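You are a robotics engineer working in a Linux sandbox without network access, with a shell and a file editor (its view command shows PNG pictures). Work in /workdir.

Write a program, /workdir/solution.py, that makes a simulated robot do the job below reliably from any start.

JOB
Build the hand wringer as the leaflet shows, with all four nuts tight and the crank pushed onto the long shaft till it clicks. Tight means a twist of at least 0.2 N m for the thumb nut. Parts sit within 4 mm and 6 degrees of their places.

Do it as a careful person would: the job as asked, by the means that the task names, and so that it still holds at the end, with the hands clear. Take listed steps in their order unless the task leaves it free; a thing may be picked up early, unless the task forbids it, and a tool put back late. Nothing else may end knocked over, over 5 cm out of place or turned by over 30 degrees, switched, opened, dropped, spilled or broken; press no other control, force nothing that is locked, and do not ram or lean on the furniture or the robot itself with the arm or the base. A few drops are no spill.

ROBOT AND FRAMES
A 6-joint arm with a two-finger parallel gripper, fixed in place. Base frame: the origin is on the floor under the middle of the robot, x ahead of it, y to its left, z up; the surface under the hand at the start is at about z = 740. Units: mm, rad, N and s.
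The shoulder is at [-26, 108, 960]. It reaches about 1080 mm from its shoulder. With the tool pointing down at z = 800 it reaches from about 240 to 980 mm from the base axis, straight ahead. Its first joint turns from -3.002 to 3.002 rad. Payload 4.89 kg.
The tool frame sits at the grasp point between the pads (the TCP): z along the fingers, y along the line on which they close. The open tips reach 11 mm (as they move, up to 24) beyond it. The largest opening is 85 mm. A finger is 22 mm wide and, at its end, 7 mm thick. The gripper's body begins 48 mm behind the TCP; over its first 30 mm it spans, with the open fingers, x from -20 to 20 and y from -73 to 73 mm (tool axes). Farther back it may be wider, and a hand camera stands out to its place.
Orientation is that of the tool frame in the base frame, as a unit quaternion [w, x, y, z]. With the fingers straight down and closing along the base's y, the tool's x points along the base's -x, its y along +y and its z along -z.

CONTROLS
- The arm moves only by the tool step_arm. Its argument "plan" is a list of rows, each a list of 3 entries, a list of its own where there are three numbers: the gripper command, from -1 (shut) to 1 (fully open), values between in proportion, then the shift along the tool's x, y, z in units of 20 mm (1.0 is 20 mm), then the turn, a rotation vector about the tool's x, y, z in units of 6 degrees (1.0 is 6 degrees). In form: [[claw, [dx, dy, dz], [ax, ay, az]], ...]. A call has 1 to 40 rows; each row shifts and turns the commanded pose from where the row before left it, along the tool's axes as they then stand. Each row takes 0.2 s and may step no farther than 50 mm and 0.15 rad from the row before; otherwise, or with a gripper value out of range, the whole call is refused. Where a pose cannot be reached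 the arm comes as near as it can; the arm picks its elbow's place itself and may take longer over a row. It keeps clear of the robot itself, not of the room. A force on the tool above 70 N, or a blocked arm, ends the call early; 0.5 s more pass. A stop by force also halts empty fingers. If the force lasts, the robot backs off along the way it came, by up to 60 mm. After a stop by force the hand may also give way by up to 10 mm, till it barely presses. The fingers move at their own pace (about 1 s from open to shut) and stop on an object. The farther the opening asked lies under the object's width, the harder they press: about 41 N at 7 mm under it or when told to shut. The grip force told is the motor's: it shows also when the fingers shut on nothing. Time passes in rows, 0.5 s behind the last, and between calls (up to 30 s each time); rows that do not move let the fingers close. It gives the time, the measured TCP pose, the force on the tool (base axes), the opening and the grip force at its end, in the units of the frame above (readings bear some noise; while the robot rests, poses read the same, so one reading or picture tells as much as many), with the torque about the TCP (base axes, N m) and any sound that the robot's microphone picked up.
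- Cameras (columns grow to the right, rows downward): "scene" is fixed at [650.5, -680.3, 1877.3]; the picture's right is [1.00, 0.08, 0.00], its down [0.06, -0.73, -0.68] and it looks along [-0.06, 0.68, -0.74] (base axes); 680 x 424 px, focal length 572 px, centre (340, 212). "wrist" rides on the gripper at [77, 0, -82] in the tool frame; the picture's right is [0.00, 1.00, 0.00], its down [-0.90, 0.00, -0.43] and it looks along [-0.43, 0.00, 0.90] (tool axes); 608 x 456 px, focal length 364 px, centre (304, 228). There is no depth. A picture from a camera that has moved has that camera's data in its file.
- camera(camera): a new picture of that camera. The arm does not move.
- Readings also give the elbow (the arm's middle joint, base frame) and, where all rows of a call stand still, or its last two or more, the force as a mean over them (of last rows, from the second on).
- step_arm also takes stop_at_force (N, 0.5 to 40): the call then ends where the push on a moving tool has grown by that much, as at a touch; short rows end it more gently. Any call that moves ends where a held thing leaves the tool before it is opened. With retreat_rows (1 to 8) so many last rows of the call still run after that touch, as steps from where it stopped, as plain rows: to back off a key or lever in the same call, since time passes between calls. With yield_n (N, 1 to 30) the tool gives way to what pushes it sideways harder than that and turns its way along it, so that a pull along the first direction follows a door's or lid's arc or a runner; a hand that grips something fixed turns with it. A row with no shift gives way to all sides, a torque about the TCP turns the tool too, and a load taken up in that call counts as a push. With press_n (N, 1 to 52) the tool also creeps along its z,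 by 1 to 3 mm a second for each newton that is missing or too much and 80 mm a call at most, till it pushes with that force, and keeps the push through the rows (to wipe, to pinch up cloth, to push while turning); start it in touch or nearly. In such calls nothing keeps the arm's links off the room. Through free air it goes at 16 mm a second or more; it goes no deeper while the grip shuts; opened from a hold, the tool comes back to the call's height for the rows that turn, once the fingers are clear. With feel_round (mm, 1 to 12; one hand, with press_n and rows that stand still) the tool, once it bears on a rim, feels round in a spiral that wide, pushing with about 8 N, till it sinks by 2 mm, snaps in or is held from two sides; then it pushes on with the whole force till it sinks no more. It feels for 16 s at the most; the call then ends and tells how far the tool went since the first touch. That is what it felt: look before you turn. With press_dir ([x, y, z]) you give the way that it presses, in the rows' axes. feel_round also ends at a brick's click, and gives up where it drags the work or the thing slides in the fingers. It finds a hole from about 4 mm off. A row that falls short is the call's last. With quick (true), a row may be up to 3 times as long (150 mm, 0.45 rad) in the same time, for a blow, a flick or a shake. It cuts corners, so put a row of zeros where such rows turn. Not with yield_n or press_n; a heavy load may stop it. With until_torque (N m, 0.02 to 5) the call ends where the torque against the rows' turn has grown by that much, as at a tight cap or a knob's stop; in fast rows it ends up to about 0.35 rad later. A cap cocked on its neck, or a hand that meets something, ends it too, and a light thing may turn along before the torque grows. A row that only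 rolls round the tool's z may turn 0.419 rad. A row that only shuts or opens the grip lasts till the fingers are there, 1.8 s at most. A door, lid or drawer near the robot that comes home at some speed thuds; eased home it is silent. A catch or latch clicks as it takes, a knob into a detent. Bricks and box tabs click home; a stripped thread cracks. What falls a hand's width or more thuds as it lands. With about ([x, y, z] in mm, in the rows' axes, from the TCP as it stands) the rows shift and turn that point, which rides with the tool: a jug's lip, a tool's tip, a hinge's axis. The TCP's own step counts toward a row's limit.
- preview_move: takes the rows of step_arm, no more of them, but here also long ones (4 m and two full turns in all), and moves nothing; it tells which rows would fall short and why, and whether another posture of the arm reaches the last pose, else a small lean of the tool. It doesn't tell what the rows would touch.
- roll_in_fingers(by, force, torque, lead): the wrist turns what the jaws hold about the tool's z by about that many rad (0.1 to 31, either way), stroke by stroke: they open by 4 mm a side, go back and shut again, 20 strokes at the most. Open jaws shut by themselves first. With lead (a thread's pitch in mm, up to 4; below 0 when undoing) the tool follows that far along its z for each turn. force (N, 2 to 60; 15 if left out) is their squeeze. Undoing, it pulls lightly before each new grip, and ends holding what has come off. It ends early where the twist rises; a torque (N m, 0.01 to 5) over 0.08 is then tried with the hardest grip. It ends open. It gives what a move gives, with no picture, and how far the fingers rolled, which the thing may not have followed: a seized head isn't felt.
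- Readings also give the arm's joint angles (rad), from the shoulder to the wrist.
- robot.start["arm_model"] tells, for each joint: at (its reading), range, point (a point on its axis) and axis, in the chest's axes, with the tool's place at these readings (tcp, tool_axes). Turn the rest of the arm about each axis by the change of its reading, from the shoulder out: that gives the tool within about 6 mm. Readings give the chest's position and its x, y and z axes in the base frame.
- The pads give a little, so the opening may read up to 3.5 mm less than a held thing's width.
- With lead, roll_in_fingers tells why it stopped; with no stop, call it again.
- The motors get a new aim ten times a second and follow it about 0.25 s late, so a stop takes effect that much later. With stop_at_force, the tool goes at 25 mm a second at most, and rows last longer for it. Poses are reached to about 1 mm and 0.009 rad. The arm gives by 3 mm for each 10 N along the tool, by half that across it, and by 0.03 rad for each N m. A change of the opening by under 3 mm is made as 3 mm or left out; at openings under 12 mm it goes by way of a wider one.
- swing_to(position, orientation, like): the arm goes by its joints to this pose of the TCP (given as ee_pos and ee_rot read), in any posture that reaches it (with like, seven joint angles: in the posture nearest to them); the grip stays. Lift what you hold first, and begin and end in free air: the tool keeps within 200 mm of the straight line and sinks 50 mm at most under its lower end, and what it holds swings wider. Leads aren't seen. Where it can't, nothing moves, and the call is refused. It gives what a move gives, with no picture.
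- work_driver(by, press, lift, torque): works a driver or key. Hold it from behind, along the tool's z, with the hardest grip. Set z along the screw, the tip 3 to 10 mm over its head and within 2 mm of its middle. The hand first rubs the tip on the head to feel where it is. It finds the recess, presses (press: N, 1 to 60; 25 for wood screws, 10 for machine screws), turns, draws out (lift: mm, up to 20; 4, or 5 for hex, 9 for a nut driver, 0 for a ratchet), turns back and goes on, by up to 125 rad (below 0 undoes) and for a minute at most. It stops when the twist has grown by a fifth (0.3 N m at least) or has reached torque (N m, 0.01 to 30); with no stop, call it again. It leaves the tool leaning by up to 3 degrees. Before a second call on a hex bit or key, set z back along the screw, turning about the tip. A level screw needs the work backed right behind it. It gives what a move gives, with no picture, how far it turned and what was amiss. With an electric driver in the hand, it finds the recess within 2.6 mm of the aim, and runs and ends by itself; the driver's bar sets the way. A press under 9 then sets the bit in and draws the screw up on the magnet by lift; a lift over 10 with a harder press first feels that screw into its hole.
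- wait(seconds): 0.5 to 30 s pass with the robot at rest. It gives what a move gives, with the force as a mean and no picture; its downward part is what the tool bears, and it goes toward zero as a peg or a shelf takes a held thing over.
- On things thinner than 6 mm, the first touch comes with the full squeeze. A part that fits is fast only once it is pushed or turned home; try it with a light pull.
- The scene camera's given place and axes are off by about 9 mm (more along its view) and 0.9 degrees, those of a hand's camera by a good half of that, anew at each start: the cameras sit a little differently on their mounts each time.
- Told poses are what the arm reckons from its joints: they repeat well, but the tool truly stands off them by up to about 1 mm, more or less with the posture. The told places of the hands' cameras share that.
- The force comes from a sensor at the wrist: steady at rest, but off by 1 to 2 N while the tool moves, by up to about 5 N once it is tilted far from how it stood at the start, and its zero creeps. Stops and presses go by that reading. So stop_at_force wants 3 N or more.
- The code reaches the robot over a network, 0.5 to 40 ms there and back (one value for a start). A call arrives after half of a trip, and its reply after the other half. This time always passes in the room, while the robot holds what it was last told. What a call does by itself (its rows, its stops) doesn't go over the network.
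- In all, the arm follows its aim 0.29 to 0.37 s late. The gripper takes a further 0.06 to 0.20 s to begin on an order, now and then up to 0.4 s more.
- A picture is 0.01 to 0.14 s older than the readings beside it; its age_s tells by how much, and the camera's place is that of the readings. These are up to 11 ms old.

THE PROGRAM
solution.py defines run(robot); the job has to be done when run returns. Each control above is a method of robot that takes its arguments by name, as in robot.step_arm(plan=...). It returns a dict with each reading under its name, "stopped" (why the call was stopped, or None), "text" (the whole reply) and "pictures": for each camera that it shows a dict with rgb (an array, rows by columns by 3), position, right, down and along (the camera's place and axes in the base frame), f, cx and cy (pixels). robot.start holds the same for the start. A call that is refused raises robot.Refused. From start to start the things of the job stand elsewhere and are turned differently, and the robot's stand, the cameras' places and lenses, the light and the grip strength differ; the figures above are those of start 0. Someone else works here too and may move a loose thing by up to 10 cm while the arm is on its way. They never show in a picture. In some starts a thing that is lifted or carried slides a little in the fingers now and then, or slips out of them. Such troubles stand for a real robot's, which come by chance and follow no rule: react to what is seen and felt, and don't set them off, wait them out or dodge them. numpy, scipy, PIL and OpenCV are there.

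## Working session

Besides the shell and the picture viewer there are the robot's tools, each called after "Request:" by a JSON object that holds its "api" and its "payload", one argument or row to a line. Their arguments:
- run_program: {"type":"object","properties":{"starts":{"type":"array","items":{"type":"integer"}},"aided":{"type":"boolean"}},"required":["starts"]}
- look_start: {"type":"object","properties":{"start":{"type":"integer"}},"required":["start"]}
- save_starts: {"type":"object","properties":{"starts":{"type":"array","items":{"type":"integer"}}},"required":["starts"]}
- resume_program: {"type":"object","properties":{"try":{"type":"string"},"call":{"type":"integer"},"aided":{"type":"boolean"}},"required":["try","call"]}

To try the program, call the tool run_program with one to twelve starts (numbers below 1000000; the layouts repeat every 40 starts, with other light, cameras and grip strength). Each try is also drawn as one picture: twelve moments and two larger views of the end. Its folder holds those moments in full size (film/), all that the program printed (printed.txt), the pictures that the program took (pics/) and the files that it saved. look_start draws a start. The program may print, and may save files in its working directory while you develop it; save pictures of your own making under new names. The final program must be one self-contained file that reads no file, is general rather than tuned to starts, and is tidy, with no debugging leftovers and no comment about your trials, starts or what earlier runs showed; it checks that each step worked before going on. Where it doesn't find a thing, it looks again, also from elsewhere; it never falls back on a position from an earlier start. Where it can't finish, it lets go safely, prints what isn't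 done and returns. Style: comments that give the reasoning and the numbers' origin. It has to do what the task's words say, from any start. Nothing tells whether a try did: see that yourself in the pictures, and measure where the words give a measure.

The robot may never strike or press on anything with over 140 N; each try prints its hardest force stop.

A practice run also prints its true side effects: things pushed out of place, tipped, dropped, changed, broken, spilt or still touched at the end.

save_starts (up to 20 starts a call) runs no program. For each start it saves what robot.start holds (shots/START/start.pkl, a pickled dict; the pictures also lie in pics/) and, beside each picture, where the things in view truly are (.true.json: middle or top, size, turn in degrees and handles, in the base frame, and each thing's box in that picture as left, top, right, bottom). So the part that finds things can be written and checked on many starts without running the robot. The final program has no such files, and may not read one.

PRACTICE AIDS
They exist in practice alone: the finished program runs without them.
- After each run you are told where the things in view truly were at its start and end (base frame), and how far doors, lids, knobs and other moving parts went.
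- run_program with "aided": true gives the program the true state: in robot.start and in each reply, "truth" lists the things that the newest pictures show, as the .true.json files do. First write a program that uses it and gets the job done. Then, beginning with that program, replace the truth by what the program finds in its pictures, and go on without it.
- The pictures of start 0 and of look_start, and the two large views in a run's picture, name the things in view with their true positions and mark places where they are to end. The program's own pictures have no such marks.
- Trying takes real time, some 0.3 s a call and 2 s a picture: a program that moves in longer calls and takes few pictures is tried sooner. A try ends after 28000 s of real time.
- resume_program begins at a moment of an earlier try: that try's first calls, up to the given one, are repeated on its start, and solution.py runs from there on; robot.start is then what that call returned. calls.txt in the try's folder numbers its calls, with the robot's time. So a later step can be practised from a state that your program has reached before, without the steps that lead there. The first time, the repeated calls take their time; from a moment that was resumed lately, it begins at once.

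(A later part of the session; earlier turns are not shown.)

```bash
cd /workdir && grep -h "round" runs/022_start{1,2,7}/log.txt | grep -v "^#" | cut -c1-120; awk '/STATE state_tighten/{f=1} f' runs/022_start2/log.txt | head -3; grep -n "until_torque" runs/022_start2/log.txt | tail -22 | cut -c1-250 | sed 's/the commanded pose now lies.*got//'; grep -n "=====" -A1 runs/022_start2/log.txt | grep -v "^--" | cut -c1-70 | paste - - | cut -c1-140
```

```text
   round [None, None, None, None] [np.float64(5.51), np.float64(5.51), np.float64(5.51), np.float64(5.51)]
   round [None, 89, 75, None] [np.float64(6.01), np.float64(5.76), np.float64(5.72), np.float64(6.01)]
   round [None, 91, 35, None] [np.float64(6.51), np.float64(6.01), np.float64(5.82), np.float64(6.51)]
   round [27, 1, 39, 51] [np.float64(6.58), np.float64(6.01), np.float64(5.93), np.float64(6.65)]
   round [42, 1, 43, 13] [np.float64(6.7), np.float64(6.02), np.float64(6.04), np.float64(6.69)]
   round [4, 2, 45, 18] [np.float64(6.71), np.float64(6.02), np.float64(6.17), np.float64(6.74)]
   round [2, 2, 0, 20] [np.float64(6.72), np.float64(6.03), np.float64(6.17), np.float64(6.79)]
   round [None, None, None, None] [np.float64(5.52), np.float64(5.52), np.float64(5.52), np.float64(5.52)]
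   round [None, None, None, None] [np.float64(6.02), np.float64(6.01), np.float64(6.02), np.float64(6.02)]
   round [29, 27, 67, 14] [np.float64(6.1), np.float64(6.09), np.float64(6.2), np.float64(6.06)]
   round [21, 57, 27, 13] [np.float64(6.15), np.float64(6.25), np.float64(6.28), np.float64(6.09)]
   round [22, 13, 29, 14] [np.float64(6.22), np.float64(6.28), np.float64(6.36), np.float64(6.13)]
   round [23, 14, 31, 16] [np.float64(6.28), np.float64(6.32), np.float64(6.44), np.float64(6.17)]
   round [23, 14, 1, 17] [np.float64(6.34), np.float64(6.36), np.float64(6.45), np.float64(6.22)]
   round [None, None, None, None] [np.float64(5.51), np.float64(5.51), np.float64(5.51), np.float64(5.51)]
   round [115, 133, None, 76] [np.float64(5.83), np.float64(5.88), np.float64(6.01), np.float64(5.72)]
   round [26, 27, 28, 42] [np.float64(5.91), np.float64(5.96), np.float64(6.09), np.float64(5.84)]
   round [26, 36, 30, 8] [np.float64(5.98), np.float64(6.06), np.float64(6.17), np.float64(5.86)]
   round [27, 38, 32, 5] [np.float64(6.05), np.float64(6.16), np.float64(6.26), np.float64(5.87)]
   round [28, 38, 33, 5] [np.float64(6.13), np.float64(6.27), np.float64(6.35), np.float64(5.89)]
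   round [27, 39, 34, 6] [np.float64(6.21), np.float64(6.38), np.float64(6.44), np.float64(5.91)]
   round [28, 39, 34, 7] [np.float64(6.28), np.float64(6.48), np.float64(6.54), np.float64(5.93)]
   round [28, 39, 35, 7] [np.float64(6.36), np.float64(6.59), np.float64(6.63), np.float64(5.95)]
   round [28, 1, 36, 7] [np.float64(6.44), np.float64(6.59), np.float64(6.73), np.float64(5.96)]
   round [29, 1, 37, 8] [np.float64(6.52), np.float64(6.6), np.float64(6.84), np.float64(5.99)]
   round [28, 1, 2, 8] [np.float64(6.6), np.float64(6.6), np.float64(6.84), np.float64(6.01)]
   round [29, 1, 37, 8] [np.float64(6.68), np.float64(6.6), np.float64(6.95), np.float64(6.03)]
   round [29, 39, 39, 8] [np.float64(6.76), np.float64(6.71), np.float64(7.05), np.float64(6.05)]
   round [29, 2, 131, 9] [np.float64(6.84), np.float64(6.72), np.float64(7.42), np.float64(6.08)]
   round [29, 39, 43, 9] [np.float64(6.92), np.float64(6.83), np.float64(7.54), np.float64(6.1)]
   round [30, 2, 1, 8] [np.float64(7.0), np.float64(6.83), np.float64(7.54), np.float64(6.12)]
   round [29, 1, 1, 9] [np.float64(7.08), np.float64(6.83), np.float64(7.54), np.float64(6.15)]
   round [30, 39, 1, 9] [np.float64(7.16), np.float64(6.94), np.float64(7.55), np.float64(6.17)]
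   round [30, 39, 2, 9] [np.float64(7.25), np.float64(7.05), np.float64(7.55), np.float64(6.2)]
   round [30, 39, 2, 9] [np.float64(7.33), np.float64(7.16), np.float64(7.55), np.float64(6.22)]
   round [31, 39, 0, 9] [np.float64(7.42), np.float64(7.27), np.float64(7.55), np.float64(6.25)]
   round [31, 39, 2, 10] [np.float64(7.5), np.float64(7.37), np.float64(7.56), np.float64(6.27)]
   round [31, 39, 91, 10] [np.float64(7.59), np.float64(7.48), np.float64(7.81), np.float64(6.3)]
   round [31, 3, 1, 10] [np.float64(7.68), np.float64(7.49), np.float64(7.82), np.float64(6.33)]
   round [32, 1, 1, 10] [np.float64(7.76), np.float64(7.49), np.float64(7.82), np.float64(6.36)]
   round [32, 39, 2, 10] [np.float64(7.85), np.float64(7.6), np.float64(7.83), np.float64(6.39)]
   round [32, 39, 2, 10] [np.float64(7.94), np.float64(7.71), np.float64(7.83), np.float64(6.41)]
   round [33, 2, 3, 10] [np.float64(8.03), np.float64(7.72), np.float64(7.84), np.float64(6.44)]
   round [33, 2, 2, 11] [np.float64(8.12), np.float64(7.72), np.float64(7.84), np.float64(6.47)]
   round [33, 2, 2, 11] [np.float64(8.22), np.float64(7.72), np.float64(7.85), np.float64(6.5)]
   round [33, 2, 2, 11] [np.float64(8.31), np.float64(7.73), np.float64(7.85), np.float64(6.53)]
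   round [34, 39, 2, 11] [np.float64(8.4), np.float64(7.84), np.float64(7.86), np.float64(6.56)]
   round [34, 1, 2, 11] [np.float64(8.5), np.float64(7.84), np.float64(7.87), np.float64(6.59)]
   round [34, 39, 3, 11] [np.float64(8.59), np.float64(7.95), np.float64(7.87), np.float64(6.62)]
   round [34, 39, 2, 11] [np.float64(8.69), np.float64(8.05), np.float64(7.88), np.float64(6.65)]
   round [35, 2, 3, 12] [np.float64(8.78), np.float64(8.06), np.float64(7.89), np.float64(6.68)]
   round [35, 39, 3, 12] [np.float64(8.88), np.float64(8.17), np.float64(7.9), np.float64(6.72)]
   round [36, 1, 3, 11] [np.float64(8.98), np.float64(8.17), np.float64(7.9), np.float64(6.75)]
   round [35, 39, 3, 12] [np.float64(9.08), np.float64(8.28), np.float64(7.91), np.float64(6.78)]
   round [36, 39, 3, 12] [np.float64(9.18), np.float64(8.39), np.float64(7.92), np.float64(6.82)]
   round [36, 39, 3, 12] [np.float64(9.27), np.float64(8.49), np.float64(7.93), np.float64(6.85)]
   round [36, 39, 3, 12] [np.float64(9.38), np.float64(8.6), np.float64(7.94), np.float64(6.88)]
   round [36, 1, 3, 12] [np.float64(9.48), np.float64(8.61), np.float64(7.95), np.float64(6.91)]
   round [37, 1, 3, 12] [np.float64(9.58), np.float64(8.61), np.float64(7.96), np.float64(6.95)]
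   round [37, 39, 3, 12] [np.float64(9.68), np.float64(8.72), np.float64(7.97), np.float64(6.98)]
   round [37, 39, 3, 12] [np.float64(9.79), np.float64(8.82), np.float64(7.98), np.float64(7.02)]
   round [38, 39, 4, 13] [np.float64(9.89), np.float64(8.93), np.float64(7.99), np.float64(7.05)]
   round [39, 2, 4, 13] [np.float64(10.0), np.float64(8.94), np.float64(8.0), np.float64(7.09)]
   round [39, 2, 4, 13] [np.float64(10.11), np.float64(8.94), np.float64(8.01), np.float64(7.12)]
   round [1, 1, 4, 13] [np.float64(10.11), np.float64(8.94), np.float64(8.02), np.float64(7.16)]
STATE state_tighten.pkl after call 498
#499 t1415 step 40  [519.  548.3 990.8] F [-1.  -0.5 -1.2] M [ 0.04 -0.13 -0.03] w 36.4 0.1  #500 t1418 step 11  [523.5 552.7 982. ] F [-0.8 -0.3 -0.2] M [ 0.01 -0.09 -0.02] w 36.4 0.0  err [-0.1  0.3  1.2] [-0.2  0.2  0.1]
#501 t1421 step 9 {'stop_at_force': 8} [523.3 553.  957. ] F [-1.  -0.5 -0.3] M [ 0.07 -0.15 -0.02] w 36.4 0.1  err [-0.3  0.5  1.2] [-0.2  0.2  0.1]
825:#587 t1681 step 32 {'until_torque': 0.38} [487.3 515.5 954.9] F [-0.9 -0.2  0.6] M [ 0.01 -0.1   0.  ] w 25.2 38.6  err [ 0.4 -0.1  0.2] [-0.1 -0.1  0. ]
830:#592 t1696 step 32 {'until_torque': 0.38} [487.4 515.3 954.7] F [ 0.1 -3.9  0.5] M [ 0.08 -0.11  0.07] w 25.2 39.2  err [ 0.5 -0.3  0.3] [-0.1 -0.1  0.3]
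838:#599 t1714 step 32 {'until_torque': 0.38} [523.7 552.5 954.4] F [-1.2 -0.7  0.6] M [ 0.08 -0.15 -0.14] w 25.2 38.7 stopped in row 11: the torque grew by the amount asked; the commanded pose is now the measured one err [0. 0. 0.] [0. 0. 0.]
845:#606 t1732 step 32 {'until_torque': 0.38} [657.1 346.  954.7] F [-1.2 -0.7  0.6] M [ 0.16 -0.11 -0.23] w 24.1 39.4 stopped in row 11: the torque grew by the amount asked; the commanded pose is now the measured one err [0. 0. 0.] [0. 0. 0.]
852:#613 t1752 step 32 {'until_torque': 0.38} [693.6 383.2 954.2] F [-1.  -0.4 -0.1] M [ 0.09 -0.11 -0.32] w 24.1 39.0 stopped in row 26: the torque grew by the amount asked; the commanded pose is now the measured one err [0. 0. 0.] [0. 0. 0.]
859:#620 t1769 step 32 {'until_torque': 0.38} [487.1 515.2 953.7] F [-0.5 -0.1  0.6] M [ 0.04 -0.05 -0.09] w 25.2 38.6 stopped in row 6: the torque grew by the amount asked; the commanded pose is now the measured one err [0. 0. 0.] [0. 0. 0.]
867:#627 t1784 step 32 {'until_torque': 0.38} [523.7 552.2 954.2] F [-1.1 -0.2  0.6] M [ 0.03 -0.09 -0.35] w 24.1 38.7 stopped in row 9: the torque grew by the amount asked; the commanded pose is now the measured one err [0. 0. 0.] [0. 0. 0.]
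874:#634 t1804 step 32 {'until_torque': 0.38} [656.9 345.8 953.7] F [-0.2 -0.4  0.6] M [ 0.06  0.01 -0.4 ] w 24.1 39.0 stopped in row 22: the torque grew by the amount asked; the commanded pose is now the measured one err [0. 0. 0.] [0. 0. 0.]
881:#641 t1820 step 32 {'until_torque': 0.38} [693.5 382.5 953.6] F [-1.7 -0.4  1.5] M [ 0.03 -0.05 -0.34] w 24.1 38.8 stopped in row 11: the torque grew by the amount asked; the commanded pose is now the measured one err [0. 0. 0.] [0. 0. 0.]
888:#648 t1835 step 32 {'until_torque': 0.38} [486.7 515.3 954.1] F [-1.4  0.2  0.7] M [-0.08 -0.09 -0.3 ] w 24.1 38.9 stopped in row 6: the torque grew by the amount asked; the commanded pose is now the measured one err [0. 0. 0.] [0. 0. 0.]
896:#655 t1850 step 32 {'until_torque': 0.38} [523.7 552.1 953.9] F [-0.6  0.3  0.2] M [-0.03 -0.04 -0.34] w 24.1 38.1 stopped in row 10: the torque grew by the amount asked; the commanded pose is now the measured one err [0. 0. 0.] [0. 0. 0.]
903:#662 t1864 step 32 {'until_torque': 0.38} [657.3 345.8 953.9] F [-0.8 -0.2  0.1] M [ 0.04 -0.11 -0.35] w 24.1 38.4 stopped in row 7: the torque grew by the amount asked; the commanded pose is now the measured one err [0. 0. 0.] [0. 0. 0.]
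910:#669 t1879 step 32 {'until_torque': 0.38} [693.3 382.7 953.5] F [-0.6 -0.4  0.3] M [ 0.04 -0.05 -0.42] w 24.1 38.9 stopped in row 12: the torque grew by the amount asked; the commanded pose is now the measured one err [0. 0. 0.] [0. 0. 0.]
917:#676 t1894 step 32 {'until_torque': 0.38} [486.7 515.3 954.4] F [-0.4  0.2  0.5] M [ 0.01 -0.03 -0.37] w 24.1 38.6 stopped in row 7: the torque grew by the amount asked; the commanded pose is now the measured one err [0. 0. 0.] [0. 0. 0.]
925:#683 t1908 step 32 {'until_torque': 0.38} [523.4 552.2 953.8] F [-0.8 -0.7  0.5] M [ 0.02 -0.07 -0.35] w 24.1 38.5 stopped in row 10: the torque grew by the amount asked; the commanded pose is now the measured one err [0. 0. 0.] [0. 0. 0.]
932:#690 t1923 step 32 {'until_torque': 0.38} [656.5 345.9 953.5] F [-0.1 -0.3  0. ] M [ 0.06 -0.02 -0.27] w 24.1 39.3 stopped in row 7: the torque grew by the amount asked; the commanded pose is now the measured one err [0. 0. 0.] [0. 0. 0.]
939:#697 t1938 step 32 {'until_torque': 0.38} [692.9 382.8 953.6] F [-0.4  0.1  0.2] M [-0.02 -0.03 -0.41] w 24.1 39.2 stopped in row 13: the torque grew by the amount asked; the commanded pose is now the measured one err [0. 0. 0.] [0. 0. 0.]
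946:#704 t1952 step 32 {'until_torque': 0.38} [487.  515.5 954.5] F [-0.5 -0.1  0. ] M [ 0.03 -0.07 -0.41] w 24.1 38.0 stopped in row 8: the torque grew by the amount asked; the commanded pose is now the measured one err [0. 0. 0.] [0. 0. 0.]
954:#711 t1966 step 32 {'until_torque': 0.38} [523.7 552.2 953.8] F [-0.5  0.3  0.1] M [-0.02 -0.05 -0.4 ] w 24.1 38.6 stopped in row 11: the torque grew by the amount asked; the commanded pose is now the measured one err [0. 0. 0.] [0. 0. 0.]
961:#718 t1981 step 32 {'until_torque': 0.38} [657.3 345.6 954.5] F [-0.4 -1.2  0.4] M [ 0.11 -0.03 -0.23] w 24.1 38.9 stopped in row 7: the torque grew by the amount asked; the commanded pose is now the measured one err [0. 0. 0.] [0. 0. 0.]
968:#725 t1993 step 32 {'until_torque': 0.38} [693.5 382.6 953.7] F [-1.1 -1.3 -0.4] M [ 0.   -0.09 -0.21] w 25.6 38.2 stopped in row 3: the torque grew by the amount asked; the commanded pose is now the measured one err [0. 0. 0.] [0. 0. 0.]
975:#732 t2008 step 32 {'until_torque': 0.38} [486.9 515.4 954. ] F [-1.1 -0.3  0.5] M [ 0.07 -0.1  -0.4 ] w 24.1 38.6 stopped in row 8: the torque grew by the amount asked; the commanded pose is now the measured one err [0. 0. 0.] [0. 0. 0.]
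18:===== drip pan	19-  TAKE pan [343.  66.   0.] lean 0 across [-0. -1. -0.] cost 0.0
43:===== left lower block	44-  TAKE lower block [-139. -119.    0.] lean 0 across [0. 1. 0.] cos
77:===== right lower block	78-  TAKE lower block [ 41. -98.   0.] lean 0 across [0. 1. 0.] cost 0
107:===== right lower block	108-  TAKE lower block [ 43. -98.   0.] lean 0 across [0. 1. 0.] cost 
142:===== drive roller	143-  TAKE drive roller [-332.  -42.   28.] lean 0 across [-0. -1. -0.
168:===== left middle block	169-  TAKE middle block [ -67. -181.    0.] lean 0 across [0. 1. 0.] c
200:===== right middle block	201-Trouble: the middle block is not found.
218:===== right middle block	219-  TAKE middle block [  37. -167.    0.] lean 0 across [-0. -1. -0.
253:===== pressure roller	254-  TAKE pressure roller [-416.  -31.   28.] lean 0 across [-0. -1. 
277:===== left upper block	278-  TAKE upper block [ -51. -101.    0.] lean 0 across [0. 1. 0.] co
312:===== right upper block	313-  TAKE upper block [ 278. -224.    0.] lean 12 across [0. 1. 0.] c
351:===== left buffer	352-  TAKE buffer [  80. -235.    0.] lean 0 across [0. 1. 0.] cost 0.
371:===== left buffer	372-  TAKE buffer [  79. -236.    0.] lean 0 across [0. 1. 0.] cost 0.
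399:===== right buffer	400-  TAKE buffer [187.  -5.   0.] lean -6 across [0. 1. 0.] cost 0.1
438:===== top bar	439-  TAKE top bar [-235.  -55.    0.] lean 0 across [0. 1. 0.] cost 0
472:===== back left nut	473-  TAKE nut [ 165. -139.    0.] lean 0 across [0. 1. 0.] cost 0.0
537:===== front right nut	538-  TAKE nut [249. -75.   0.] lean 0 across [0. 1. 0.] cost 0.0
605:===== back right nut	606-  TAKE nut [210.  68.   0.] lean 0 across [0. 1. 0.] cost 0.0
670:===== front left nut	671-  TAKE nut [140. 159.   0.] lean 0 across [0. 1. 0.] cost 0.0
981:===== crank	982-  TAKE crank [321. -75.  11.] lean -6 across [0. 0. 1.] cost 0.1
```

```bash
cd /workdir && awk '/===== back left nut/{f=1} f' runs/022_start2/log.txt | grep -v "fit " | sed -n 8,45p | cut -c1-175
```

```text
#284 t685 step 3  [607.7 233.9 766.8] F [-0.7  0.7  0.4] M [-0.14 -0.09 -0.01] w 25.6 32.0  err [-0.1 -0.2  0. ] [0.1 0.3 0. ]
#285 t688 step 8  [607.7 234.1 801.5] F [-0.4  0.4 -0.8] M [-0.12 -0.02 -0.02] w 25.6 32.2  err [-0.3 -0.  -0.3] [0.1 0.3 0.1]
#286 t693 step 25  [547.8 577.5 989.9] F [-0.6  0.2 -0.4] M [-0.02 -0.05  0.  ] w 25.6 32.1  err [-0.5  0.2 -0.4] [ 0.3  0.3 -0.1]
#287 camera 55
#288 t695 step 6  [523.8 552.7 991.2] F [-0.9  0.3 -0.2] M [-0.1  -0.06  0.  ] w 25.6 32.1  err [-0.2  0.4  0. ] [ 0.   0.1 -0.1]
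#289 t697 step 5 {'stop_at_force': 10} [523.8 552.9 978.2] F [-0.6  0.   0.4] M [-0.04 -0.11  0.01] w 25.6 32.1  err [-0.2  0.5  0. ] [ 0.   0.1 -0.1]
#290 t700 step 9 {'stop_at_force': 7} [523.9 552.1 970.7] F [0.3 0.9 0.1] M [-0.1  -0.09  0.  ] w 25.6 32.5  err [-0.1 -0.1 -0.4] [ 0.   0.1 -0.1]
   down to 16.5 17 [0.29 0.94 0.13]
#291 t702 step 8 {'stop_at_force': 7} [523.8 552.4 966.2] F [ 0.1  0.7 -0.3] M [-0.03 -0.02  0.01] w 25.6 32.7  err [-0.2  0.1  0.4] [ 0.   0.1 -0.1]
   down to 12.0 12 [ 0.14  0.72 -0.33]
#292 t703 step 1  [523.4 551.9 966. ] F [-0.2  0.7 -0.2] M [-0.11 -0.04 -0.01] w 35.6 0.0  err [-0.5 -0.3  0.2] [ 0.   0.1 -0.1]
#293 t704 step 2  [523.4 551.9 966. ] F [-0.2  0.7 -0.1] M [-0.14 -0.02 -0.01] w 35.6 0.0  err [-0.4 -0.3  0.1] [ 0.   0.1 -0.1]
#294 t706 step 5  [ 523.4  552.2 1001. ] F [-0.8  0.   0.2] M [-0.04 -0.09 -0.01] w 35.6 0.1  err [-0.8 -0.3 -0.2] [ 0.   0.1 -0.1]
#295 camera 56
   check [-0.2 -0.4  2.2] [ 1.2 -0.9  0. ] 0.81
#296 t713 step 29  [524.1 551.9 986.4] F [-0.8  0.  -0. ] M [-0.03 -0.11 -0.01] w 35.6 0.1  err [ 0.4 -0.4 -0.4] [-0.   0.2  0.1]
#297 t715 step 9 {'stop_at_force': 8} [524.  552.1 960.9] F [-1.   0.2  0.4] M [-0.07 -0.14  0.01] w 35.6 0.1  err [ 0.4 -0.3 -0.9] [-0.   0.2  0.1]
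#298 t717 step 1  [523.9 552.3 961. ] F [-1.1  0.4  0.4] M [ 0.   -0.16  0.02] w 24.8 17.9  err [ 0.2 -0.1 -0.7] [-0.   0.2  0.1]
#299 t726 step 35 {'until_torque': 0.38} [523.8 552.5 960.4] F [-0.8 -0.4 -2.2] M [ 0.01 -0.12  0.02] w 24.5 17.3  err [ 0.2  0.1 -0.6] [ 0.  -0.   0.2]
#300 t728 step 1  [523.9 552.4 961.4] F [-0.9  0.2 -0.9] M [-0.09 -0.11 -0.01] w 36.4 0.2  err [0.3 0.  0.4] [ 0.  -0.   0.2]
#301 t729 step 1  [523.9 552.4 961.4] F [-0.8  0.5 -0.3] M [-0.09 -0.12  0.  ] w 36.4 0.0  err [0.2 0.  0.3] [-0.  -0.   0.2]
#302 t737 step 38  [523.8 552.3 961.1] F [-0.7  0.  -0.6] M [-0.03 -0.1  -0.01] w 36.4 0.1  err [ 0.2 -0.1  0.1] [-0.   0.1  0.1]
#303 t738 step 1  [523.9 552.2 961.2] F [-0.5 -0.1 -0.5] M [-0.02 -0.11  0.  ] w 25.6 18.3  err [ 0.2 -0.2  0.2] [-0.   0.1  0.1]
#304 t746 step 35 {'until_torque': 0.38} [524.  552.  960.1] F [2.5 1.3 0.2] M [-0.03 -0.08  0.01] w 25.6 18.9  err [ 0.4 -0.4 -0. ] [-0.  -0.1 -0.3]
#305 t748 step 1  [523.5 551.8 960.5] F [-0.3  0.4 -0.8] M [-0.06 -0.11  0.  ] w 36.0 0.1  err [-0.1 -0.5  0.3] [-0.  -0.1  0.2]
#306 t749 step 1  [523.3 551.9 960.6] F [-1.   0.2 -0.2] M [-0.05 -0.13 -0.01] w 36.0 0.2  err [-0.3 -0.4  0.4] [-0.  -0.1  0.2]
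#307 t757 step 38  [523.2 551.8 960.9] F [-0.9  0.1 -0.3] M [-0.03 -0.12 -0.01] w 36.0 0.1  err [-0.4 -0.5  0.7] [-0.2 -0.   0. ]
#308 t758 step 1  [523.2 551.9 960.9] F [-1.   0.3 -0.3] M [-0.03 -0.15  0.  ] w 25.9 18.0  err [-0.3 -0.4  0.6] [-0.1  0.1  0. ]
#309 t766 step 35 {'until_torque': 0.38} [524.3 551.6 959.9] F [ 2.4 -1.4 -0.5] M [-0.05 -0.12  0.03] w 25.9 18.8  err [ 0.7 -0.8  0.7] [-0.1 -0.3 -0.3]
#310 t767 step 1  [523.5 552.2 960.6] F [-0.3 -0.  -1.1] M [-0.02 -0.18 -0.01] w 36.0 0.1  err [-0.1 -0.1  1.2] [ 0.3 -0.1  0.1]
#311 t768 step 1  [523.4 552.2 960.6] F [-1.3  0.3 -0.7] M [-0.03 -0.17 -0.02] w 36.0 0.0  err [-0.2 -0.1  1.1] [ 0.3 -0.1  0.1]
#312 t776 step 38  [523.3 552.2 960.3] F [-1.2  0.3 -0.2] M [-0.06 -0.18 -0.02] w 36.0 0.1  err [-0.3 -0.2  1. ] [-0.2 -0.  -0.1]
#313 t778 step 1  [523.5 551.9 960.3] F [-1.  -0.1  0. ] M [-0.1  -0.17 -0.01] w 25.2 18.2  err [-0.1 -0.4  0.9] [-0.2 -0.  -0.1]
#314 t786 step 35 {'until_torque': 0.38} [524.5 551.9 959.8] F [ 2.2 -1.2 -0.2] M [-0.26 -0.14  0.02] w 24.1 18.3  err [ 0.9 -0.5  1.4] [-0.1 -0.2 -0.1]
#315 t787 step 1  [524.  552.8 959.7] F [-0.2 -0.6 -0.2] M [-0.08 -0.11 -0.01] w 36.4 0.1  err [0.3 0.4 1.1] [-0.1 -0.2 -0.1]
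#316 t788 step 1  [524.  552.8 959.7] F [-0.8  0.2 -0.2] M [-0.05 -0.14 -0.01] w 36.4 0.1  err [0.3 0.3 1. ] [-0.1 -0.2 -0.1]
#317 t796 step 38  [522.9 552.4 959.9] F [-0.8 -0.2 -0.1] M [-0.01 -0.09 -0.01] w 36.4 0.1  err [-0.6  0.   1.4] [-0.1  0.1  0.1]
#318 t798 step 1  [523.3 552.  960. ] F [-0.5 -0.8 -0.1] M [-0.16 -0.17  0.01] w 25.2 18.3  err [-0.2 -0.4  1.4] [0.1 0.1 0.1]
```

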